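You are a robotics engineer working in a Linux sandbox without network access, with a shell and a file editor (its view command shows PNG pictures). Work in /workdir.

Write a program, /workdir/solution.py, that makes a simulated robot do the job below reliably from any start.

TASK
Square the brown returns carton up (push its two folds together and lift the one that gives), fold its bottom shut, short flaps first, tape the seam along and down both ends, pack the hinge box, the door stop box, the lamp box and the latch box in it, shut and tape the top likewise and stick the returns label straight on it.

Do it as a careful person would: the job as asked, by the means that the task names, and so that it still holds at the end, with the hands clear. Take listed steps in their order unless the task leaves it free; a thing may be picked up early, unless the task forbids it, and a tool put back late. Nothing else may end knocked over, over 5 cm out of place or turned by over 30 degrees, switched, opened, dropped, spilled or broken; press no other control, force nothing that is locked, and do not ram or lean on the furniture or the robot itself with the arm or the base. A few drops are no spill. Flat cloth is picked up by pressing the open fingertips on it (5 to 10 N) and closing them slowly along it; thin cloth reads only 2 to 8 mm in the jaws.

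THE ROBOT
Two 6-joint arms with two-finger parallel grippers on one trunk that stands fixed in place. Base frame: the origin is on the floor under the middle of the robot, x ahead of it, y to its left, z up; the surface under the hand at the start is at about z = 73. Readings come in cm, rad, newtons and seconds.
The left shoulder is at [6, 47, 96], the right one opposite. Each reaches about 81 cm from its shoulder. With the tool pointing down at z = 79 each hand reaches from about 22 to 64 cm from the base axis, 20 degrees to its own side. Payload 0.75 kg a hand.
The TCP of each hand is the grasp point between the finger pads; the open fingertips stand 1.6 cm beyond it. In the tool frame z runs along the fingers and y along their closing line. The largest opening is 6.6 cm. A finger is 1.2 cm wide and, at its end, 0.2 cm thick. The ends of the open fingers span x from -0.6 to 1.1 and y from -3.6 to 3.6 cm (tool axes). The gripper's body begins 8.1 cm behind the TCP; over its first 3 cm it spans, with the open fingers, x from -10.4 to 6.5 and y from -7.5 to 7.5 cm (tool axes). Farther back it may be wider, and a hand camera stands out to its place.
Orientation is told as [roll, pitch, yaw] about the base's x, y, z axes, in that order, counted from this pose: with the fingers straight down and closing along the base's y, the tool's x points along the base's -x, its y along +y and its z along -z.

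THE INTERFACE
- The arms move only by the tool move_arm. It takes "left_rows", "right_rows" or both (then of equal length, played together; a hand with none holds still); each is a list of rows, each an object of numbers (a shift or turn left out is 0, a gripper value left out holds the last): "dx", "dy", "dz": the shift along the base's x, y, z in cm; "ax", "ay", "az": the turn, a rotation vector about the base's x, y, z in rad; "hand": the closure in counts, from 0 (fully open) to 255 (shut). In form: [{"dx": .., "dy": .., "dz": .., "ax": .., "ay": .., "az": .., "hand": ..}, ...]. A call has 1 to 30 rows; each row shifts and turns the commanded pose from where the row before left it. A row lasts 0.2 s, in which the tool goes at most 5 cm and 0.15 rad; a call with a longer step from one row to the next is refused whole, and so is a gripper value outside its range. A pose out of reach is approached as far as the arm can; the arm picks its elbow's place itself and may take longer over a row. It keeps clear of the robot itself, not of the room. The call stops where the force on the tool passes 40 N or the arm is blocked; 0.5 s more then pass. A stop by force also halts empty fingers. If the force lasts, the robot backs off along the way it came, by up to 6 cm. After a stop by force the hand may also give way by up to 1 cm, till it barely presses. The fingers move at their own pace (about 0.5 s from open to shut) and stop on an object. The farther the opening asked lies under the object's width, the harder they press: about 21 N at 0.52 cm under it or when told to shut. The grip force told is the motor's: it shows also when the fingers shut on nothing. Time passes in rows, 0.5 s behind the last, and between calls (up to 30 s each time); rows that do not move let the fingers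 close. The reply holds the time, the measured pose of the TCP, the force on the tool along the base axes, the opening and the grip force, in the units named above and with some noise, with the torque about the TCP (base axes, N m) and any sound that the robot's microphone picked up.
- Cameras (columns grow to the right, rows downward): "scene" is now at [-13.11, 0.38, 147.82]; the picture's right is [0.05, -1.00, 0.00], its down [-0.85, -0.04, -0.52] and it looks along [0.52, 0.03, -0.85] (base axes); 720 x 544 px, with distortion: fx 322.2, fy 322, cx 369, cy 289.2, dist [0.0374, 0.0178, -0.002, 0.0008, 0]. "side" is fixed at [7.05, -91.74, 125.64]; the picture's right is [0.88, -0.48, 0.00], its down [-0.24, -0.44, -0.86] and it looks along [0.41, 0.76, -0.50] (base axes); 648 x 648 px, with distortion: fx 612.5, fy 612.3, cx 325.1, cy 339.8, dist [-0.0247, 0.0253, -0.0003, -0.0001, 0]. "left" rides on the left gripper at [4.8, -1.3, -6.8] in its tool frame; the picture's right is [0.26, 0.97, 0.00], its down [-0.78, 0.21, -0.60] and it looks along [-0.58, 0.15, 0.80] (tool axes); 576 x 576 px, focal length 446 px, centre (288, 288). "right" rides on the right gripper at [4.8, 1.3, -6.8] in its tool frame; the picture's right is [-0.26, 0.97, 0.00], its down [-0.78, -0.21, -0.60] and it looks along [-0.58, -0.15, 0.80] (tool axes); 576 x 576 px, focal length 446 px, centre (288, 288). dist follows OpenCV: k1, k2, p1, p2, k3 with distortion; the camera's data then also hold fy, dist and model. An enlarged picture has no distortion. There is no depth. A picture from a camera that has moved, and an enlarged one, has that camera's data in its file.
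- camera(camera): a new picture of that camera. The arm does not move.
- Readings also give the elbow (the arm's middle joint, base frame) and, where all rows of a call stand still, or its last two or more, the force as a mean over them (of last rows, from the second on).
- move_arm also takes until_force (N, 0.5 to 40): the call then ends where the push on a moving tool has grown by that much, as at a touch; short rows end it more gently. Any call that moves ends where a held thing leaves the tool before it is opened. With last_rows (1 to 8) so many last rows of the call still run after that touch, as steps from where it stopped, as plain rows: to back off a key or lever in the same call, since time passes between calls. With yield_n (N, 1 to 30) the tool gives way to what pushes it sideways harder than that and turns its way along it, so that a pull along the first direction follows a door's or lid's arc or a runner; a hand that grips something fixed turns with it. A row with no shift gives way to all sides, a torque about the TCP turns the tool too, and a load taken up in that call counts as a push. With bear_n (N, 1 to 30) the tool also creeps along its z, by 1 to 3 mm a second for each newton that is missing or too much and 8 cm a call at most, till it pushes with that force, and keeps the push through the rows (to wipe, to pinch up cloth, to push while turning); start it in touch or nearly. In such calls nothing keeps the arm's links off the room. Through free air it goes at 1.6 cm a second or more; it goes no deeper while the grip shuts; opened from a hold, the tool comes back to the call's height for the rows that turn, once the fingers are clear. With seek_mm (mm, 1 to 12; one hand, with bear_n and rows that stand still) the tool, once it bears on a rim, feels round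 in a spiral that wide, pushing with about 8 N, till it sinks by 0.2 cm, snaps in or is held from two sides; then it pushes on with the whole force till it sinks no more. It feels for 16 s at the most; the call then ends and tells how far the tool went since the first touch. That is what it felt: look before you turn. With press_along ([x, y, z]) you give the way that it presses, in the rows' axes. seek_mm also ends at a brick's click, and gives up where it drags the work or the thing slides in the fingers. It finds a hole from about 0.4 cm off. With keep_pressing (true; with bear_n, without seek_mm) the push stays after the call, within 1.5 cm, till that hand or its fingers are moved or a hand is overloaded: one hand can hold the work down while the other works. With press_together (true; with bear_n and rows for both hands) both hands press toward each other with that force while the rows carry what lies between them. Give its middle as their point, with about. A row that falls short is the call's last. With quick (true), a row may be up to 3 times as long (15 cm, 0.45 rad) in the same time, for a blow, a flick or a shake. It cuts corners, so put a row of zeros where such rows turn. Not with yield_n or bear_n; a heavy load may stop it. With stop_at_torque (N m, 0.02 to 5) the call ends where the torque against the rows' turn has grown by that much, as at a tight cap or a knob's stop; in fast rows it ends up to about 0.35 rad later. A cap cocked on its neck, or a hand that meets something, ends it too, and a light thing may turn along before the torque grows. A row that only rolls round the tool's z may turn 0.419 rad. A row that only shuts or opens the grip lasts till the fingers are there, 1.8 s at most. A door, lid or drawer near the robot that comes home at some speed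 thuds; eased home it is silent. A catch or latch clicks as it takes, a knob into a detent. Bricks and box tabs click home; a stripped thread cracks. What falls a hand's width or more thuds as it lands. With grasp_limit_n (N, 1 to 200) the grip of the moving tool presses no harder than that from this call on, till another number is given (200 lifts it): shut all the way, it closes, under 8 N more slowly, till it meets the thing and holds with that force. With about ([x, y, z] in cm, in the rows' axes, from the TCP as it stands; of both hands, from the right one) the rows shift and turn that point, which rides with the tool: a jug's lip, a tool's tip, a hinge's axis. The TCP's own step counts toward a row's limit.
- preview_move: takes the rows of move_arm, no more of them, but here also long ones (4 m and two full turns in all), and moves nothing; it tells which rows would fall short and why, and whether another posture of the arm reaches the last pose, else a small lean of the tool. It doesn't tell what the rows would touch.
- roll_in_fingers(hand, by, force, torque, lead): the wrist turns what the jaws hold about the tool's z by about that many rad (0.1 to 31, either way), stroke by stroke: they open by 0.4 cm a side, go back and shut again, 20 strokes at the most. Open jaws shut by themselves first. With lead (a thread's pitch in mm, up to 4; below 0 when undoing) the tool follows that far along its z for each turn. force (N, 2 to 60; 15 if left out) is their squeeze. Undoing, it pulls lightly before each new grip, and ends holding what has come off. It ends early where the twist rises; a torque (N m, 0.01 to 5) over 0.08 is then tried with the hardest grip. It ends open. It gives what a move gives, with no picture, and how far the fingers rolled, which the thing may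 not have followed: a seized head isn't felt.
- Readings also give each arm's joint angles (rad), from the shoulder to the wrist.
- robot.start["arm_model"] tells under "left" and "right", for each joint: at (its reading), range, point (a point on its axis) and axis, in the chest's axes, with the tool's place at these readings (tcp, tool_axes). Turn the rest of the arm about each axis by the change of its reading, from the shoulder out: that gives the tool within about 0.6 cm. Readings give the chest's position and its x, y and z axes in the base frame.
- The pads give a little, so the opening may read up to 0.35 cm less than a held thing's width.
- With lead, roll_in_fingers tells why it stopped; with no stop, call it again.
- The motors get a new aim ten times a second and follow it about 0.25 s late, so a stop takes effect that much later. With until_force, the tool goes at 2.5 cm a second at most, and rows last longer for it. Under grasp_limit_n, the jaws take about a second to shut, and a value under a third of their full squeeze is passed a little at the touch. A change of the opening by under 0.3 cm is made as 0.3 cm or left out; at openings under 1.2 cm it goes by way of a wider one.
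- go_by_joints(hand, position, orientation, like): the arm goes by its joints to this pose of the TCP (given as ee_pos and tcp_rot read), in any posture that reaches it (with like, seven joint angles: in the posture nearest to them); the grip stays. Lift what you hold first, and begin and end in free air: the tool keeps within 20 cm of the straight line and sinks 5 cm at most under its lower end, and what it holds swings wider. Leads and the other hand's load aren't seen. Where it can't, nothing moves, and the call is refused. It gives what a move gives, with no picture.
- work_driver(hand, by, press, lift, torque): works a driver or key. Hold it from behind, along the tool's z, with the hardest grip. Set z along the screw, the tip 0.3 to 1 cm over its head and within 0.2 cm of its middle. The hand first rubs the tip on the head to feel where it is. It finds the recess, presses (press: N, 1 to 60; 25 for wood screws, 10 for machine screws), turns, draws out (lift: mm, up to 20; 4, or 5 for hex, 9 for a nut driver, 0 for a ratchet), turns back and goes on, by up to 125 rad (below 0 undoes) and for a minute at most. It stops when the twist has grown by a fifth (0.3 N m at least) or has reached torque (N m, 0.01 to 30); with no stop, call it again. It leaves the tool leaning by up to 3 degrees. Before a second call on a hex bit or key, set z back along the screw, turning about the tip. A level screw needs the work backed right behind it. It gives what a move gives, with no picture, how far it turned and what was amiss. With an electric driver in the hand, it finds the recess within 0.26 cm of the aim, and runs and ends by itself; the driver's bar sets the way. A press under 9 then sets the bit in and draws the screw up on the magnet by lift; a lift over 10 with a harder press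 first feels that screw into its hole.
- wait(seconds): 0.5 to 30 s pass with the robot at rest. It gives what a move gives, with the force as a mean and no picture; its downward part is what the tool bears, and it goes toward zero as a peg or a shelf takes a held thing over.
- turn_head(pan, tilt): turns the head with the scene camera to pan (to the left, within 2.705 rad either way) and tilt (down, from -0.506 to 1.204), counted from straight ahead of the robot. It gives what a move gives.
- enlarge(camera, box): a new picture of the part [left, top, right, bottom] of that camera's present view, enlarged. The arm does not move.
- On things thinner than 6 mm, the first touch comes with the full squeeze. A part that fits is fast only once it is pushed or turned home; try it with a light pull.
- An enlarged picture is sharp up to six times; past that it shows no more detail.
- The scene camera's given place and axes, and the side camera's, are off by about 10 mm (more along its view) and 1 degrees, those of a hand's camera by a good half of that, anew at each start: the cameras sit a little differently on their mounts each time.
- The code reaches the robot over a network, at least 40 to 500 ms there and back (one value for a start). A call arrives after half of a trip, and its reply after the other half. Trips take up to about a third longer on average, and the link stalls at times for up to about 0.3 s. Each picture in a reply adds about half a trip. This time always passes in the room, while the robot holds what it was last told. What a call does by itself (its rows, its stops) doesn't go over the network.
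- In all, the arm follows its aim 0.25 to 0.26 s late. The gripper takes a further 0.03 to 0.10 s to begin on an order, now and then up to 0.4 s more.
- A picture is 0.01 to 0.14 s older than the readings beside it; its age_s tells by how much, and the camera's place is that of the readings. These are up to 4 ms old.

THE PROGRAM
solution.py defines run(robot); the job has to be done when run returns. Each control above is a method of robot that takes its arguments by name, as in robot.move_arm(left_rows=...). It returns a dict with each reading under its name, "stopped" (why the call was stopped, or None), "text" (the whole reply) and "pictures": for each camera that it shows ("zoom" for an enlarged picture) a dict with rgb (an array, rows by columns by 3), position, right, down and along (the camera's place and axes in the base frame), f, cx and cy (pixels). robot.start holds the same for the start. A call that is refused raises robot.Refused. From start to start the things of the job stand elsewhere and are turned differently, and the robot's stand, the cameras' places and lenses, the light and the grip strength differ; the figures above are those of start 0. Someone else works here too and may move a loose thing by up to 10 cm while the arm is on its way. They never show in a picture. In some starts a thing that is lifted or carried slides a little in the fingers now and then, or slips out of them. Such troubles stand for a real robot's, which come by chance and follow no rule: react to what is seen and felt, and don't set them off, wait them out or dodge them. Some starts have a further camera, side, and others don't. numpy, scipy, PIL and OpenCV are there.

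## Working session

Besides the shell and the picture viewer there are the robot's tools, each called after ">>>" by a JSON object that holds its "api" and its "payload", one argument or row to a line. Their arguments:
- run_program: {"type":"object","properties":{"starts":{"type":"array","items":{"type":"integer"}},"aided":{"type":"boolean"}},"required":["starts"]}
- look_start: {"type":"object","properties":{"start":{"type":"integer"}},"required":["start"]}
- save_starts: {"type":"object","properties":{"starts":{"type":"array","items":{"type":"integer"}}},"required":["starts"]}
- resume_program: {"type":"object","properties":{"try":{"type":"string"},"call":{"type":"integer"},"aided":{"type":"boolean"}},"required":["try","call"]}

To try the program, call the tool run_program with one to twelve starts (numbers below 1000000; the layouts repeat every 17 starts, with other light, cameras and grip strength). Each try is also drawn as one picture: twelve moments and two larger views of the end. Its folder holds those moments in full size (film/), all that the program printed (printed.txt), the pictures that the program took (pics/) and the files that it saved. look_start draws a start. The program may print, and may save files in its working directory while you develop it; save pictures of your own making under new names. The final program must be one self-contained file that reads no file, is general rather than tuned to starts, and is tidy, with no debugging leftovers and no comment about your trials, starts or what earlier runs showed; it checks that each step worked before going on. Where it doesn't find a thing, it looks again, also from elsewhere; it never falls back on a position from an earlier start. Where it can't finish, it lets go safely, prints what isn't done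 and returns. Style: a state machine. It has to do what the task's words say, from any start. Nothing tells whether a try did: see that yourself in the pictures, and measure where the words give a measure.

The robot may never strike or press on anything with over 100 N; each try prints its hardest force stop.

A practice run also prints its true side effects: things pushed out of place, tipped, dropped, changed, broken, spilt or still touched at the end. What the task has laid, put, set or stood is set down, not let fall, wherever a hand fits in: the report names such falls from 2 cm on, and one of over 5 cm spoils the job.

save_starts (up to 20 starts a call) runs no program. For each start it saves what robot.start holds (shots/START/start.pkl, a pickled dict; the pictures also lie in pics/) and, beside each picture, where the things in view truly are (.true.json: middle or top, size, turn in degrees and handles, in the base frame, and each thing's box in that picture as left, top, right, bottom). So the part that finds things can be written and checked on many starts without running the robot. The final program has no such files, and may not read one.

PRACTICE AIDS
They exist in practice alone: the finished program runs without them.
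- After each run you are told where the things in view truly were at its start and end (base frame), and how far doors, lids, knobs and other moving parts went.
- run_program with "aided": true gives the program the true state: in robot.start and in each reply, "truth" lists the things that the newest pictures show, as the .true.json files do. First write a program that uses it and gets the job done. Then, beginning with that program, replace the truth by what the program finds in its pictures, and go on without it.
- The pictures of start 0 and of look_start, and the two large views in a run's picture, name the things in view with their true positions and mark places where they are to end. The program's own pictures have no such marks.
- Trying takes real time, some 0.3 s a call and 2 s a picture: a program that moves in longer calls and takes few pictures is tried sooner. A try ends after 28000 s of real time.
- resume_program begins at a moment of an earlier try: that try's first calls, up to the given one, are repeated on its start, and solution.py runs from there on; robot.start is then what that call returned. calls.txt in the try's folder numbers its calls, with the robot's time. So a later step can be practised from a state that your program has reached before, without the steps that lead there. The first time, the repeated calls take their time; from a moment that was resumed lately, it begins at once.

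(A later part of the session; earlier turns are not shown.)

View /workdir/v/a.png

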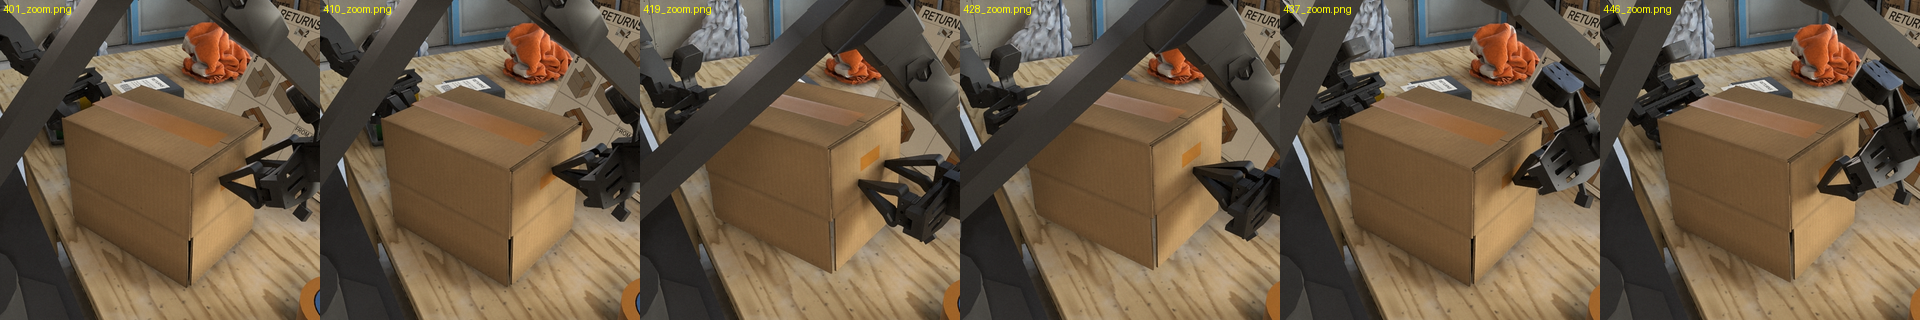

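```bash
cd /workdir && ls dev runs | head -120
```

```text
dev:
cam.py
e1.py
fit.py
g1.py
geo.py
lay.py
lib0.py
mk.py
mont.py
p1.py
p2.py
p3.py
p4.py
p5.py
t1.py

runs:
002_start0
003_start0
004_start0
005_start0
006_start0
007_start0
008_start0
009_start0
010_start0
011_start0
012_start0
013_start0
014_start0
015_start15
016_start14
016_start15
017_start14
018_start14
019_start14
020_start14
021_start14
022_start14
023_start14
024_start14
025_start14
026_start14
027_start14
028_start14
029_start14
030_start14
031_start14
032_start14
033_start14
034_start14
035_start14
036_start14
037_start14
038_start14
039_start14
040_start14
041_start14
042_start14
043_start14
044_start14
045_start14
046_start14
047_start14
048_start14
049_start14
050_start14
051_start14
052_start14
053_start14
054_start14
055_start14
056_start14
057_start14
058_start14
059_start14
060_start14
061_start14
```

```bash
cd /workdir && cat dev/lib0.py
```

```text
import numpy as np, cv2, json, pickle
from scipy.spatial.transform import Rotation as Rot
np.set_printoptions(precision=2,suppress=True,linewidth=200)
DOWN=np.diag([-1.,1,-1])
def rv(v): return Rot.from_rotvec(v).as_matrix()
def rpy2R(r): return Rot.from_euler('xyz',r).as_matrix()@DOWN
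def R2rpy(R): return Rot.from_matrix(R@DOWN).as_euler('xyz')
def unit(v):
    v=np.asarray(v,float); return v/np.linalg.norm(v)
def pose(r,h): return np.array(r[h+'_ee_pos']),rpy2R(r[h+'_tcp_rot'])
def show(r,tag=''):
    s=f"{tag} t={r['t']} stop={r['stopped']}"
    for h in('left','right'):
        s+=f"\n   {h[0]} p{r[h+'_ee_pos']} r{r[h+'_tcp_rot']} F{r[h+'_force']} T{r[h+'_ft_torque']} w{r[h+'_gripper_width']} g{r[h+'_grasp_force']}"
    print(s)
def proj(c,P):
    P=np.atleast_2d(P)-c['position']
    x=P@c['right'];y=P@c['down'];z=P@c['along']
    x=x/z;y=y/z
    if 'dist' in c:
        k1,k2,p1,p2,k3=c['dist'];r2=x*x+y*y;g=1+k1*r2+k2*r2*r2+k3*r2**3
        x,y=x*g+2*p1*x*y+p2*(r2+2*x*x),y*g+p1*(r2+2*y*y)+2*p2*x*y
    return np.stack([c['f']*x+c['cx'],c.get('fy',c['f'])*y+c['cy']],-1)
def zoom(robot,cam,P,rad,c=None):
    c=c or robot.start['pictures'][cam]
    uv=proj(c,P)[0]; s=c['f']*rad/np.linalg.norm(np.array(P)-c['position'])
    H,W=c['rgb'].shape[:2]
    return robot.enlarge(camera=cam,box=[int(max(0,uv[0]-s)),int(max(0,uv[1]-s)),int(min(W,uv[0]+s)),int(min(H,uv[1]+s))])
def s1(r,h,tag=''):
    print(f"{tag} t={r['t']} {h[0]} p{r[h+'_ee_pos']} r{r[h+'_tcp_rot']} F{r[h+'_force']} T{r[h+'_ft_torque']} w{r[h+'_gripper_width']} g{r[h+'_grasp_force']} {(r['stopped'] or '')[11:75]}")
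SH={'left':np.array([6,47,96.]),'right':np.array([6,-47,96.])}
QLO=np.array([-3.05,-1.81,0.035,-3.05,-1.83,-3.05]);QHI=np.array([3.05,1.22,3.10,3.05,2.19,3.05])
def Rz(a): return rv([0,0,a])
def Ry(a): return rv([0,a,0])
def Rx(a): return rv([a,0,0])
def fk(h,q):
    s=1 if h=='right' else -1
    A=Rz(s*q[0])@Ry(q[1]); e=SH[h]+A@[6,0,30.]
    B=A@Ry(q[2]); w=e+B@[0,0,30.]
    R=B@Rz(s*q[3])@Ry(q[4])@Rz(s*q[5])
    return w+20*R[:,2],R,e,w
def ik(h,p,R):
    s=1 if h=='right' else -1
    w=np.asarray(p)-20*R[:,2]-SH[h]; d=np.linalg.norm(w); L=30.594
    if d>L+30-0.02: return []
    q1=np.arctan2(w[1],w[0]); el=np.arctan2(np.hypot(w[0],w[1]),w[2])
    q2=el-np.arccos(np.clip((L*L+d*d-900)/(2*L*d),-1,1))-0.1974
    q3=np.pi-np.arccos(np.clip((L*L+900-d*d)/(2*L*30),-1,1))+0.1974
    M=(Rz(q1)@Ry(q2+q3)).T@R
    out=[]
    for sg in(1,-1):
        q5=sg*np.arccos(np.clip(M[2,2],-1,1))
        q4=np.arctan2(sg*M[1,2],sg*M[0,2]); q6=np.arctan2(sg*M[2,1],-sg*M[2,0])
        q=np.array([s*q1,q2,q3,s*q4,q5,s*q6])
        if (q>QLO).all() and (q<QHI).all(): out.append(q)
    return out
def q6(r,h): return np.delete(np.array(r[h+'_joint angles']),2)
def frame(z,y):
    z=unit(z); y=np.asarray(y,float); y=unit(y-z*(y@z)); return np.stack([np.cross(y,z),y,z],1)
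def lg(R): return Rot.from_matrix(R).as_rotvec()
class Bot:
    def __init__(s,robot):
        s.robot=robot; r=robot.start
        if 'left_ee_pos' not in r: r=robot.wait(seconds=0.5)
        s.r=r; s.cmd={h:pose(r,h) for h in SH}; s.side=None; s.verbose=True
        if 'CMD0' in globals(): s.cmd={h:(np.array(p),Rot.from_matrix(R).as_matrix()) for h,(p,R) in CMD0.items()}
    def pose(s,h): return pose(s.r,h)
    def rows(s,h,way,v,w):
        p,R=s.cmd[h]; out=[]
        for p1,R1 in way:
            p1=p if p1 is None else np.asarray(p1,float); R1=R if R1 is None else R1
            a=lg(R1@R.T); n=max(1,int(np.ceil(max(np.linalg.norm(p1-p)/v,np.linalg.norm(a)/w)-1e-6)))
            out.append((p1-p,a,n)); p,R=p1,R1
        return out
    def move(s,left=None,right=None,v=2.5,w=0.1,tag='',still=0,**kw):
        ways={h:x for h,x in(('left',left),('right',right)) if x is not None}
        ways={h:([x] if isinstance(x,tuple) else x) for h,x in ways.items()}
        seg={h:s.rows(h,x,v,w) for h,x in ways.items()}
        m=max(len(x) for x in seg.values()); rows={h:[] for h in seg}
        for i in range(m):
            n=max(x[i][2] for x in seg.values() if i<len(x))
            for h,x in seg.items():
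                d,a=(x[i][0],x[i][1]) if i<len(x) else (np.zeros(3),np.zeros(3))
                rows[h]+=[np.r_[d/n,a/n]]*n
        for h in rows: rows[h]+=[np.zeros(6)]*still
        N=len(next(iter(rows.values())))
        for i in range(0,N,30):
            s.r=s.robot.move_arm(**{h+'_rows':[dict(zip(('dx','dy','dz','ax','ay','az'),map(float,x))) for x in rr[i:i+30]] for h,rr in rows.items()},**kw)
            for h,rr in rows.items():
                p,R=s.cmd[h]
                for x in rr[i:i+30]: p=p+x[:3]; R=rv(x[3:])@R
                s.cmd[h]=(p,R)
                if s.r['stopped'] or 'bear_n' in kw or 'yield_n' in kw: s.cmd[h]=s.pose(h)
            s.note()
            if s.r['stopped']: break
        if s.verbose:
            for h in rows: s1(s.r,h,tag)
            ex=[l for l in s.r['text'].split('\n') if not l.startswith(('t:','left_','right_','chest','head','left joints','right joints','stopped'))]
            if ex: print('    !',ex)
        return s.r['stopped']
    def by(s,h,d,**kw): return s.move(**{h:(s.cmd[h][0]+np.asarray(d,float),None)},**kw)
    def go(s,h,p,R,q=None,tag='go'):
        kw={} if q is None else {'like':[float(x) for x in np.insert(q,2,0)]}
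        s.r=s.robot.go_by_joints(hand=h,position=[float(x) for x in p],orientation=[float(x) for x in R2rpy(R)],**kw)
        s.cmd[h]=(np.array(p,float),R)
        if s.r['stopped']: s.cmd[h]=s.pose(h)
        s.note()
        if s.verbose: s1(s.r,h,tag)
    def note(s):
        with open('hist.pkl','ab') as f: pickle.dump((dict(s.cmd),{k:v for k,v in s.r.items() if k not in('pictures','text')}),f)
    def reach(s,left=None,right=None,tol=0.2,n=3,**kw):
        goal={h:x for h,x in(('left',left),('right',right)) if x is not None}
        vb=s.verbose; s.verbose=False; s.move(**goal,**kw)
        for i in range(n):
            fix={h:(s.cmd[h][0]+p-s.pose(h)[0],None) for h,(p,R) in goal.items() if np.linalg.norm(p-s.pose(h)[0])>tol}
            if not fix: break
            s.move(**fix)
        s.verbose=vb
        for h in goal:
            if vb: s1(s.r,h,kw.get('tag','')+f' reach{i} {s.pose(h)[0]-goal[h][0]}')
    def track(s,h,way,tol=.5,n=3,lim=(3,1.5),v=1.5,off=None,tag='track'):
        "way: (pose, force); closed loop on the measured place"
        vb=s.verbose; s.verbose=False; off=np.zeros(3) if off is None else off
        for (p,R),F in way:
            for i in range(n):
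                c=give(h,(p,R),F); st=s.move(**{h:(c[0]+off,c[1])},v=v)
                err=p-s.pose(h)[0]; off=off+.8*err
                off[:2]*=min(1,lim[0]/(np.linalg.norm(off[:2])+1e-9)); off[2]=np.clip(off[2],-lim[1],lim[1])
                if np.linalg.norm(err)<tol: break
            s1(s.r,h,f'{tag} {i} err{err} off{off}')
        s.verbose=vb; return off
    def grip(s,h,c,n=1,**kw):
        s.r=s.robot.move_arm(**{h+'_rows':[{'hand':c}]*n},**kw)
        if s.verbose: s1(s.r,h,'grip')
    def wait(s,t=0.5): s.r=s.robot.wait(seconds=t)
    def snap(s,P=None,rad=20,cam='side'):
        if P is None: return s.robot.camera(camera=cam)
        if cam=='side':
            if s.side is None: s.side=s.robot.start.get('pictures',{}).get('side') or s.robot.camera(camera='side')['pictures']['side']
            c=s.side
        else:
            if getattr(s,'scene',None) is None: s.scene=s.robot.camera(camera='scene')['pictures']['scene']
            c=s.scene
        return zoom(s.robot,cam,P,rad,c)
def tr(r,names=None):
    T={t['name'].replace('brown returns carton','C'):t for t in r.get('truth',[])}
    out=[]
    for n,t in T.items():
        if names and not any(k in n for k in names): continue
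        if 'moves' in t: out.append(''.join(w[0].upper() if i==0 else w[0] for i,w in enumerate(n[2:].split()[:2]))+f":{t['now']:.0f}")
        elif 'inside' not in n: out.append(f"{n}:{t['centre']} y{t['yaw']} t{t['tilt']} z{t['foot_top_z']} {t.get('handles','')}")
    print('   T',' '.join(sorted(out))); return T
_log=open('log.txt','w')
def print(*a,**k):
    _log.write(' '.join(map(str,a))+'\n'); _log.flush()
X,Y,Z=np.eye(3)
ROLLER=np.array([23.35,-3.3,0])
def gun_R(d,th):
    th=np.radians(th); d=unit(d); u=np.cos(th)*d-np.sin(th)*Z; w=np.cross(Z,d); return np.stack([u,np.cross(w,u),w],1)
def gun_tool(c,G,al,tcp=(4.5,0,-0.7)):
    a=np.radians(al); u,v,w=G.T
    return np.asarray(c)+G@(np.array(tcp)-ROLLER),frame(np.cos(a)*u-np.sin(a)*w,v)
def tip(pt,R): return np.asarray(pt,float)-1.6*R[:,2],R
def sn(a): return np.sin(np.radians(a))
def cs(a): return np.cos(np.radians(a))
def ftip(pt,R,side,wd=6.6): return np.asarray(pt,float)-1.6*R[:,2]-side*wd/2*R[:,1],R
def tool(az,tilt,roll):
    h=np.array([cs(az),sn(az),0]); z=sn(tilt)*h-cs(tilt)*Z
    return frame(z,np.cross(Z,h))@Rz(np.radians(roll))
def cart(T):
    C=np.array(T['C']['centre']); C[2]=73; e=Rz(np.radians(T['C']['yaw']))@X
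    return C,e,np.cross(Z,e),T['C']['yaw']
def tru(r): return {t['name'].replace('brown returns carton','C'):t for t in r.get('truth',[])}
def ang(r):
    T=tru(r)
    for k in('C left wall','C right wall'):
        if k in T: return T[k]['now']
    return 180-T['C back wall']['now'] if 'C back wall' in T else None
def bye(robot): robot.turn_head(pan=2.5,tilt=-0.4)
def follow(h,q,poses):
    "smallest distance to a joint limit along the path from posture q; None where it cannot be followed"
    m=9; p,R=fk(h,q)[:2]
    for p1,R1 in poses:
        a=lg(R1@R.T); n=int(max(np.linalg.norm(p1-p)/1.5,np.linalg.norm(a)/0.05))+1
        for f in np.arange(1,n+1)/n:
            s=ik(h,p+(p1-p)*f,rv(a*f)@R)
            if not s: return None
            q1=min(s,key=lambda x:abs(x-q).max())
            if abs(q1-q).max()>0.9: return None
            q=q1; m=min(m,(q-QLO).min(),(QHI-q).min())
        p,R=p1,R1
    return m
def gop(b,h,poses,tag='gop'):
    c=[(follow(h,q,poses[1:]),i,q) for i,q in enumerate(ik(h,*poses[0]))]
    print(tag,h,[(m if m is None else round(m,2),q) for m,i,q in c])
    c=[x for x in c if x[0] is not None]
    b.go(h,*poses[0],q=max(c)[2],tag=tag)
def dump(r):
    for n,t in tru(r).items():
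        if n[0]=='C': print('     ',n,{k:v for k,v in t.items() if k not in('name','box','moves','shut_open','size')})
def stand(r):
    "standing carton from the truth: corners L, A, R, B on the bench, wall angle"
    T=tru(r); th=ang(r)
    C=np.array(T['C']['centre']); e=Rz(np.radians(T['C']['yaw']))@X
    for k in('C front bottom flap','C back bottom flap'):
        if k in T: a=np.array(T[k]['axis']); a[2]=0; e=unit(a)*np.sign(a@e)
    up=T['C inside']['top'][2]>C[2]
    m=np.cross(Z,e)*(1 if up else -1); C=C*[1,1,0]+.17*m; d=cs(th)*e+sn(th)*m
    return C-12*e,C+12*e,C+12*e+17*d,C-12*e+17*d,th,e,m
def azi(v): return np.degrees(np.arctan2(v[1],v[0]))
def hd(a): return np.array([cs(a),sn(a),0])
KJ=np.array([85,270,200,55,75,22.])
def jac(h,q,pt=None):
    s=1 if h=='right' else -1
    A=Rz(s*q[0]); A2=A@Ry(q[1]); B=A2@Ry(q[2]); C=B@Rz(s*q[3]); p,R,e,w=fk(h,q); pt=p if pt is None else pt
    ax=[s*Z,A@Y,A@Y,s*B@Z,C@Y,s*R@Z]; o=[SH[h],SH[h],e,w,w,w]
    return np.array([np.r_[np.cross(a,(pt-x)/100),a] for a,x in zip(ax,o)]).T
def give(h,pose,F,pt=None):
    "command that makes the hand push with F (at pt) while it stands at pose"
    p,R=pose; q=ik(h,p,R)
    if not q: return pose
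    d=jac(h,q[0])@((jac(h,q[0],pt)[:3].T@np.asarray(F,float))/KJ)
    return p+100*d[:3],rv(d[3:])@R
def jpath(h,q0,q1,step=0.12):
    n=int(abs(q1-q0).max()/step)+1
    return [fk(h,q0+(q1-q0)*f)[:2] for f in np.arange(1,n+1)/n]
def gunpose(r):
    t=tru(r).get('blue tape gun')
    return None if t is None else (np.array(t['centre']),np.array(t['handles'][0]),t['yaw'],t['tilt'])
from scipy.optimize import least_squares
def gunframe(r,G0,cl=(9.35,1.8,0)):
    c,h,yaw,tilt=gunpose(r)
    def f(x):
        G=rv(x)@G0; u=G[:,0]
        return np.r_[(G@cl-(c-h))/.06,(np.degrees(np.arccos(G[2,2]))-tilt)/.4,(u[1]*cs(yaw)-u[0]*sn(yaw))/.01,x/.15]
    G=rv(least_squares(f,np.zeros(3)).x)@G0
    return h+G@ROLLER,G
class Gun:
    "roller place and gun axes in the tool frame"
    def __init__(s,b,al=39.5,tcp=(4.5,0,.8)):
        s.b=b; p,R=gun_tool(np.zeros(3),np.eye(3),al,tcp); R=R@Rz(np.pi); s.c=-R.T@p; s.G=R.T
    def see(s,r):
        p,R=s.b.pose('right'); return gunframe(r,R@s.G)
    def cal(s,r):
        p,R=s.b.pose('right'); c,G=s.see(r); s.c=R.T@(c-p); s.G=R.T@G
    def tool(s,c,G):
        R=G@s.G.T; return c-R@s.c,R
    def now(s):
        p,R=s.b.pose('right'); return p+R@s.c,R@s.G
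class Taper:
    def __init__(s,b,top=91.8):
        robot=b.robot; s.b=b; r0=b.snap(); s.g=Gun(b); s.top=top; s.off=[np.zeros(3),np.zeros(3)]
        r=robot.camera(camera='scene'); s.g.cal(r if gunpose(r) else r0); s.locate(r)
        p,R=b.pose('right'); pc,Rc=b.cmd['right']; s.off=[pc+Rc@s.g.c-p-R@s.g.c,lg(Rc@R.T)]
    def locate(s,r):
        L,A,R_,B,th,e,m=stand(r); s.Cc=(L+R_)/2; s.e=e; s.m=m; s.F=np.stack([e,m,Z])
    def P(s,a,t,z): return s.Cc+a*s.e+t*s.m+(s.top+z)*Z
    def look(s,tag,a=12,rad=11,cam='side'):
        r=s.b.snap(s.P(a,0,0),rad,cam); T=tru(r); F=s.F
        if gunpose(r):
            c,G=s.g.see(r); o=s.P(0,0,0)
            print('    ',tag,'roller',F@(c-o),'pred',F@(s.g.now()[0]-o),'th %.0f'%np.degrees(np.arctan2(-G[2,0],G[:,0]@-s.e)),'w',F@G[:,2],'F',F@s.b.r['right_force'],'w',s.b.r['right_gripper_width'])
        tr(r,['C']); return r
    def go(s,a,z,th,Fo=(0,0),n=0,free=(1,1,1),t=0,v=.8):
        c=s.P(a,t,z); G=gun_R(-s.e,th); off=s.off; F=s.F; b=s.b; b.verbose=False
        for i in range(n+1):
            if i:
                c1,G1=s.g.now(); off[0]+=.8*F.T@((F@(c-c1))*free); off[1]+=.8*lg(G@G1.T)
            b.move(right=give('right',s.g.tool(c+off[0],rv(off[1])@G),-Fo[0]*s.e-Fo[1]*Z,c),v=v,w=.05)
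            ex=[l for l in b.r['text'].split('\n') if not l.startswith(('t:','left_','right_','chest','head','left joints','right joints'))]
            if ex: print('    !',a,z,th,ex)
        b.verbose=True
```

```bash
cd /workdir && cat dev/e1.py && for r in 058 060 061; do echo == $r; cut -c1-230 runs/${r}_start14/log.txt | head -70; done; grep -n "press_together" runs/05[78]_start14/solution.py runs/060_start14/solution.py
```

```text
def endpose(h,c,e,roll,beta,gap=12.17):
    d=e if h=='left' else -e
    R=rv(np.radians(roll)*e)@tool(azi(d),90,0)@Ry(np.radians(beta))
    return tip(c-gap*d,R)
def run(robot):
    b=Bot(robot); H=('left','right')
    b.cmd['right']=b.pose('right')
    r=robot.camera(camera='scene'); L,A,R_,B,th,e,m=stand(r); c=(L+R_)/2+85.4*Z
    R0={'left':-160,'right':-180}
    b.move(**{h:[endpose(h,c+5*Z,e,R0[h],-22,16)]+[endpose(h,c+5*Z,e,R0[h]*(1-f),-22*cs(180*f),16) for f in(.2,.4,.6,.8,1)] for h in H})
    for beta,cl,v in((22,0,1),(22,255,1),(0,0,1),(0,255,1),(40,255,1),(40,0,1)):
        r=robot.camera(camera='scene'); L,A,R_,B,th,e,m=stand(r); c=(L+R_)/2+85.4*Z
        def at(h,z,F,gap=12.3):
            return give(h,endpose(h,c+(z-85.4)*Z,e,0,beta,gap),F*(e if h=='left' else -e))
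        def look():
            r=b.snap(c,24); tr(r,['C']); print('   gap',(b.pose('right')[0]-b.pose('left')[0])@e)
        print('=====',beta,cl,v)
        b.verbose=False
        b.move(**{h:at(h,85,0,14) for h in H})
        for h in H: b.grip(h,cl)
        b.move(**{h:at(h,85,13) for h in H},v=.5,still=1)
        b.verbose=True
        b.move(**{h:at(h,88.5,13) for h in H},v=v); look(); b.verbose=False
        b.move(**{h:at(h,85,13) for h in H},v=1)
        b.move(**{h:at(h,85,0,14.5) for h in H})
== 058
{'left': array([ 0.6 , -0.49,  3.19]), 'right': array([ -0.03,   2.91, -20.31])}
[array([ 0.37, -0.75,  1.68]), array([-1.17,  3.15,  0.09])]
 t=354.8 l p[31.64, -12.92, 86.37] r[-0.736, 1.028, 1.291] F[-11.0, 22.6, -0.4] T[0.22, 0.16, -0.44] w6.59 g0.0 
 t=354.8 r p[43.16, -38.43, 85.73] r[-0.002, 1.157, -1.154] F[15.4, -21.1, -1.5] T[0.17, 0.1, 0.57] w6.58 g0.1 
   T Bb:90 Bw:89 C:[29.6, -29.1, 86.7] y-67.0 t90 z[81.6, 91.7]  Fb:90 Lb:90 Lt:-1 Lw:91 Rb:90 Rt:1 Rw:91
   gap 27.987781938514487
 t=356.7 l p[31.55, -13.02, 91.14] r[-0.74, 1.019, 1.281] F[-9.8, 19.4, -4.3] T[0.0, -0.01, -0.54] w6.59 g0.5 
 t=356.7 r p[42.94, -38.48, 90.68] r[-0.04, 1.166, -1.185] F[8.2, -19.2, -3.8] T[-0.06, -0.11, 0.69] w6.58 g0.0 
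   T Bb:90 Bw:89 C:[29.7, -29.1, 86.7] y-67.0 t90 z[81.6, 91.8]  Fb:90 Lb:90 Lt:-1 Lw:91 Rb:90 Rt:1 Rw:91
   gap 27.890094041217946
 t=359.4 l p[31.49, -13.79, 94.18] r[-1.489, 0.445, 0.584] F[-8.8, 19.8, 6.5] T[0.5, 0.56, -0.37] w6.52 g0.0 
 t=359.4 r p[43.23, -38.86, 91.85] r[1.265, 0.731, -0.017] F[8.6, -21.7, 9.5] T[-0.57, 0.17, 0.62] w6.52 g0.0 
   T Bb:90 Bw:89 C:[30.4, -29.1, 87.1] y-68.0 t90 z[81.6, 92.6]  Fb:90 Lb:90 Lt:-1 Lw:91 Rb:90 Rt:1 Rw:91
   gap 27.671990858274246
 t=362.4 l p[32.6, -13.22, 93.41] r[-1.515, -0.328, 0.276] F[-5.0, 11.7, 2.2] T[0.03, 0.18, 0.15] w6.51 g0.0 
 t=362.4 r p[43.25, -38.52, 91.77] r[1.59, 0.002, 0.361] F[-1.6, -15.2, 12.7] T[-0.45, 0.1, -0.02] w6.4 g0.0 
   T Bb:90 Bw:89 C:[32.4, -27.8, 86.6] y-71.0 t90 z[81.5, 91.6]  Fb:90 Lb:90 Lt:-1 Lw:91 Rb:90 Rt:1 Rw:91
   gap 27.44830550977074
 t=365.6 l p[33.31, -12.9, 92.09] r[-0.935, -0.993, -0.286] F[-5.2, 15.5, 0.8] T[0.05, 0.03, 0.37] w6.57 g0.1 
 t=365.6 r p[43.64, -38.4, 90.04] r[1.389, -0.746, 0.686] F[3.2, -15.7, 2.1] T[-0.23, -0.08, -0.34] w6.5 g0.1 
   T Bb:90 Bw:89 C:[34.4, -27.0, 86.6] y-71.0 t90 z[81.6, 91.7]  Fb:90 Lb:90 Lt:-1 Lw:91 Rb:90 Rt:1 Rw:91
   gap 27.50412716536876
 t=368.1 l p[31.47, -14.29, 92.94] r[0.836, -1.122, -1.941] F[-12.9, 31.6, 15.9] T[0.17, 1.04, -0.94] w6.5 g0.1 
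 t=368.1 r p[43.56, -38.23, 88.6] r[-0.03, -1.249, 2.011] F[15.4, -21.2, 11.1] T[0.04, 0.63, 0.82] w6.57 g0.0 
   T Bb:90 C:[34.1, -27.3, 86.6] y-67.0 t90 z[81.6, 91.7]  Fb:90 Ft:-0 Lb:90 Lt:-1 Lw:91 Rb:90 Rt:1 Rw:91
   gap 26.775255833703145
 t=369.2 l p[31.65, -14.36, 92.95] r[0.876, -1.138, -1.965] F[0.3, -0.8, -0.7] T[-0.24, 0.15, 0.01] w6.57 g0.0 row 3 (left hand): the force on the tool passed its limit at 41 
 t=369.2 r p[43.3, -38.64, 86.58] r[-0.009, -1.23, 1.995] F[2.5, -1.4, -4.9] T[-0.11, -0.1, 0.1] w6.58 g0.0 row 3 (left hand): the force on the tool passed its limit at 41 
    ! ['stops so far: 1, the hardest at 41 N']
   T Bb:90 C:[34.5, -27.4, 86.7] y-66.0 t90 z[81.6, 91.7]  Fb:90 Ft:-1 Lb:90 Lt:-1 Lw:91 Rb:90 Rt:1 Rw:91
   gap 26.91162016380689
 t=377.3 l p[32.07, -15.11, 92.81] r[1.042, -1.18, -2.121] F[-0.7, 0.0, 1.0] T[0.07, 0.16, -0.03] w6.59 g0.0 row 5 (right hand): the force on the tool passed its limit at 40
 t=377.3 r p[44.88, -34.82, 75.77] r[-0.195, -1.176, 2.197] F[0.6, -0.8, 3.7] T[-0.52, -0.15, -0.3] w6.58 g0.0 row 5 (right hand): the force on the tool passed its limit at 40
    ! ['the right wrist leant on something, up to 33 N', 'hardest press of base, trunk or arm so far: 35 N', 'stops so far: 2, the hardest at 41 N']
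   T Bb:90 Bt:1 C:[35.4, -28.1, 86.6] y-65.0 t89 z[81.6, 91.7]  Fb:90 Ft:-3 Lb:90 Lw:91 Rb:90 Rt:30 Rw:91
   gap 23.183132295970367
 t=378.7 l p[32.03, -15.06, 92.77] r[1.033, -1.187, -2.114] F[-3.0, 4.9, 0.9] T[-0.19, 0.13, -0.09] w6.57 g0.1 row 4 (right hand): the force on the tool passed its limit at 52
 t=378.7 r p[45.0, -34.84, 75.88] r[-0.189, -1.188, 2.187] F[1.1, -1.0, 3.1] T[-0.58, -0.13, -0.28] w6.58 g0.1 row 4 (right hand): the force on the tool passed its limit at 52
    ! ['hardest press of base, trunk or arm so far: 35 N', 'stops so far: 3, the hardest at 52 N']
   T Bb:90 Bt:1 C:[35.6, -27.9, 86.6] y-63.0 t90 z[81.6, 91.7]  Fb:90 Ft:-0 Lb:90 Lw:91 Rb:90 Rt:29 Rw:91
   gap 23.311123377734408
== 060
===== -22 0 4
 t=357.4 l p[31.59, -12.92, 88.63] r[-0.559, 1.058, 1.456] F[-7.3, 13.6, -4.4] T[-0.1, -0.06, -0.11] w6.59 g0.2 
 t=357.4 r p[43.04, -38.53, 88.47] r[-0.014, 1.159, -1.168] F[12.8, -15.0, -3.3] T[-0.04, -0.1, 0.23] w6.58 g0.0 
   T Bb:90 Bw:89 C:[29.8, -29.0, 86.6] y-67.0 t90 z[81.6, 91.7]  Fb:90 Lb:90 Lt:-1 Lw:91 Rb:90 Rt:1 Rw:91
   gap 28.0515781163408
===== -22 255 1
 t=367.1 l p[31.91, -12.87, 88.89] r[-0.558, 1.061, 1.461] F[-6.5, 12.9, -4.7] T[-0.2, -0.11, 0.09] w0.0 g25.9 
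 t=367.1 r p[43.53, -38.39, 88.39] r[-0.028, 1.16, -1.19] F[10.1, -13.3, -3.6] T[-0.09, -0.14, -0.01] w0.0 g23.4 
   T Bb:90 Bw:89 C:[29.8, -29.3, 86.6] y-66.0 t90 z[81.6, 91.7]  Fb:90 Lb:90 Lt:-1 Lw:91 Rb:90 Rt:1 Rw:91
   gap 28.03682525021847
===== -5 0 1
 t=377.6 l p[32.15, -11.57, 87.09] r[-1.074, 1.276, 0.915] F[0.3, -0.5, -0.6] T[-0.08, -0.01, -0.03] w6.59 g0.2 row 5 (right hand): the force on the tool passed its limit at 41
 t=377.6 r p[45.41, -40.56, 87.59] r[0.227, 1.4, -0.962] F[3.8, -0.5, 2.1] T[-0.34, -0.22, 0.19] w6.59 g0.1 row 5 (right hand): the force on the tool passed its limit at 41
    ! ['stops so far: 3, the hardest at 41 N']
   T Bb:90 Bw:89 C:[29.8, -29.0, 86.6] y-67.0 t90 z[81.6, 91.7]  Fb:90 Lb:90 Lt:-1 Lw:91 Rb:90 Rt:1 Rw:91
   gap 31.86610855048396
===== -5 255 1
 t=388.0 l p[32.19, -11.75, 87.32] r[-1.084, 1.277, 0.904] F[0.5, -2.6, -1.2] T[-0.02, -0.01, -0.01] w0.0 g25.8 row 5 (right hand): the force on the tool passed its limit at 42
 t=388.0 r p[46.65, -40.43, 87.23] r[0.438, 1.351, -0.778] F[-2.0, 0.9, 1.9] T[-0.3, -0.11, 0.05] w0.0 g0.1 row 5 (right hand): the force on the tool passed its limit at 42
    ! ['stops so far: 8, the hardest at 56 N']
   T Bb:90 Bw:89 C:[29.8, -29.0, 86.6] y-67.0 t90 z[81.6, 91.7]  Fb:90 Lb:90 Lt:-1 Lw:91 Rb:90 Rt:1 Rw:91
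   gap 32.049045804914506
===== -40 255 1
 t=398.8 l p[32.87, -12.12, 87.11] r[-0.508, 1.005, 1.527] F[1.2, -4.0, 1.1] T[0.08, 0.08, -0.06] w0.0 g25.9 row 8 (right hand): the force on the tool passed its limit at 56
 t=398.8 r p[47.56, -37.85, 82.05] r[0.248, 0.995, -0.993] F[-3.1, 1.3, 3.1] T[-0.57, -0.19, 0.09] w0.0 g0.0 row 8 (right hand): the force on the tool passed its limit at 56
    ! ['stops so far: 13, the hardest at 62 N']
   T Bb:90 Bw:89 C:[29.8, -29.0, 86.6] y-67.0 t90 z[81.6, 91.7]  Fb:90 Lb:90 Lt:-1 Lw:91 Rb:90 Rt:1 Rw:91
   gap 29.422775362889936
===== -40 0 1
 t=411.2 l p[33.17, -13.06, 88.96] r[-0.413, 0.824, 1.637] F[1.8, -4.1, 1.7] T[0.1, 0.01, 0.05] w6.59 g0.1 row 9 (right hand): the force on the tool passed its limit at 42
 t=411.2 r p[49.5, -35.0, 78.18] r[0.367, 0.747, -0.866] F[-1.3, -1.2, -2.3] T[-0.05, -0.08, 0.02] w6.59 g0.1 row 9 (right hand): the force on the tool passed its limit at 42
    ! ['stops so far: 18, the hardest at 62 N']
   T Bb:90 Bw:89 C:[29.9, -28.9, 87.2] y-68.0 t90 z[81.6, 92.8]  Fb:90 Ft:1 Lb:90 Lt:-1 Lw:91 Rb:90 Rt:2 Rw:91
   gap 26.573437557558073
== 061
 t=360.5 l p[30.34, -8.36, 88.21] r[-0.007, -1.129, -1.148] F[1.0, 1.6, -4.0] T[-0.09, 0.02, 0.0] w6.59 g0.1 
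 t=360.5 r p[44.55, -41.33, 90.29] r[0.071, -1.206, 1.935] F[8.8, -1.5, -3.7] T[-0.03, 0.12, 0.07] w6.58 g0.2 
===== 22 0 1
 t=367.2 l p[31.73, -12.41, 86.38] r[-0.01, -1.146, -1.148] F[-2.7, 4.9, -4.5] T[-0.16, 0.0, 0.12] w6.59 g0.0 
 t=367.2 r p[43.05, -37.64, 88.45] r[0.05, -1.204, 1.96] F[10.4, -11.3, -4.4] T[-0.14, -0.13, -0.09] w6.58 g0.1 
   T Bb:90 Bw:89 C:[29.5, -28.7, 86.6] y-66.0 t90 z[81.6, 91.7]  Fb:90 Ft:1 Lb:90 Lt:-1 Lw:91 Rb:90 Rt:1 Rw:91
   gap 27.65125710048069
===== 22 255 1
 t=376.8 l p[31.49, -12.11, 86.18] r[-0.011, -1.143, -1.153] F[-2.8, 6.8, -5.4] T[-0.17, 0.02, 0.03] w0.0 g26.1 
 t=376.8 r p[42.9, -37.28, 88.48] r[0.054, -1.208, 1.955] F[8.9, -9.7, -3.3] T[-0.12, -0.12, 0.02] w0.0 g22.9 
   T Bb:90 Bw:89 C:[29.4, -28.4, 86.8] y-66.0 t90 z[81.6, 91.9]  Fb:90 Lb:90 Lt:-1 Lw:91 Rb:90 Rt:1 Rw:91
   gap 27.6321182471328
===== 0 0 1
 t=387.8 l p[31.6, -11.98, 85.95] r[-0.042, -1.531, -1.117] F[0.0, 1.3, -8.3] T[-0.19, -0.01, -0.07] w6.57 g0.0 
 t=387.8 r p[42.9, -36.96, 87.51] r[2.079, -1.548, -0.063] F[10.5, -9.0, -6.4] T[-0.15, -0.15, 0.17] w6.59 g0.1 
   T Bb:90 Bw:89 C:[29.1, -28.2, 89.0] y-65.0 t90 z[83.2, 94.8]  Fb:90 Lb:90 Lt:-1 Lw:91 Rb:90 Rt:1 Rw:91
   gap 27.41540988495346
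===== 0 255 1
 t=397.0 l p[31.01, -11.97, 86.13] r[-0.096, -1.534, -1.046] F[-0.4, 0.0, -7.2] T[-0.21, -0.01, 0.04] w0.0 g25.6 
 t=397.0 r p[42.83, -36.68, 87.76] r[2.44, -1.548, -0.407] F[10.0, -9.1, -6.1] T[-0.19, -0.09, -0.01] w0.0 g25.5 
   T Bb:90 Bw:89 C:[29.0, -28.0, 89.4] y-65.0 t90 z[83.5, 95.2]  Fb:90 Lb:90 Lt:-1 Lw:91 Rb:90 Rt:1 Rw:91
   gap 27.38894404860401
===== 40 255 1
 t=406.6 l p[30.22, -11.62, 84.63] r[-0.021, -0.921, -1.141] F[-7.0, 8.3, 0.7] T[-0.02, -0.05, 0.14] w0.0 g25.6 
 t=406.6 r p[42.63, -36.19, 87.09] r[0.042, -0.895, 1.995] F[8.2, -10.1, -2.4] T[-0.11, -0.21, -0.05] w0.0 g26.0 
    ! ["left hand out of reach, approached as far as the arm can: row 2 (row 2: the arm can't take that pose from this posture; short by 0.4 cm and 0.0 rad)"]
   T Bb:90 Bw:89 C:[28.9, -27.7, 86.7] y-64.0 t90 z[81.6, 91.8]  Fb:90 Ft:1 Lb:90 Lt:-1 Lw:91 Rb:90 Rt:1 Rw:91
   gap 27.50907405947638
===== 40 0 1
 t=417.3 l p[30.3, -11.11, 84.16] r[-0.016, -0.913, -1.119] F[-3.9, 5.2, -1.8] T[0.09, -0.05, 0.23] w6.59 g0.1 
 t=417.3 r p[42.61, -35.49, 87.27] r[0.056, -0.9, 2.001] F[2.7, -8.2, -3.1] T[-0.05, -0.17, -0.17] w6.58 g0.0 
   T Bb:90 Bw:89 C:[28.7, -27.1, 87.2] y-64.0 t90 z[81.6, 92.8]  Fb:90 Lb:90 Lt:-1 Lw:91 Rb:90 Rt:1 Rw:91
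   gap 27.309287444190964
```

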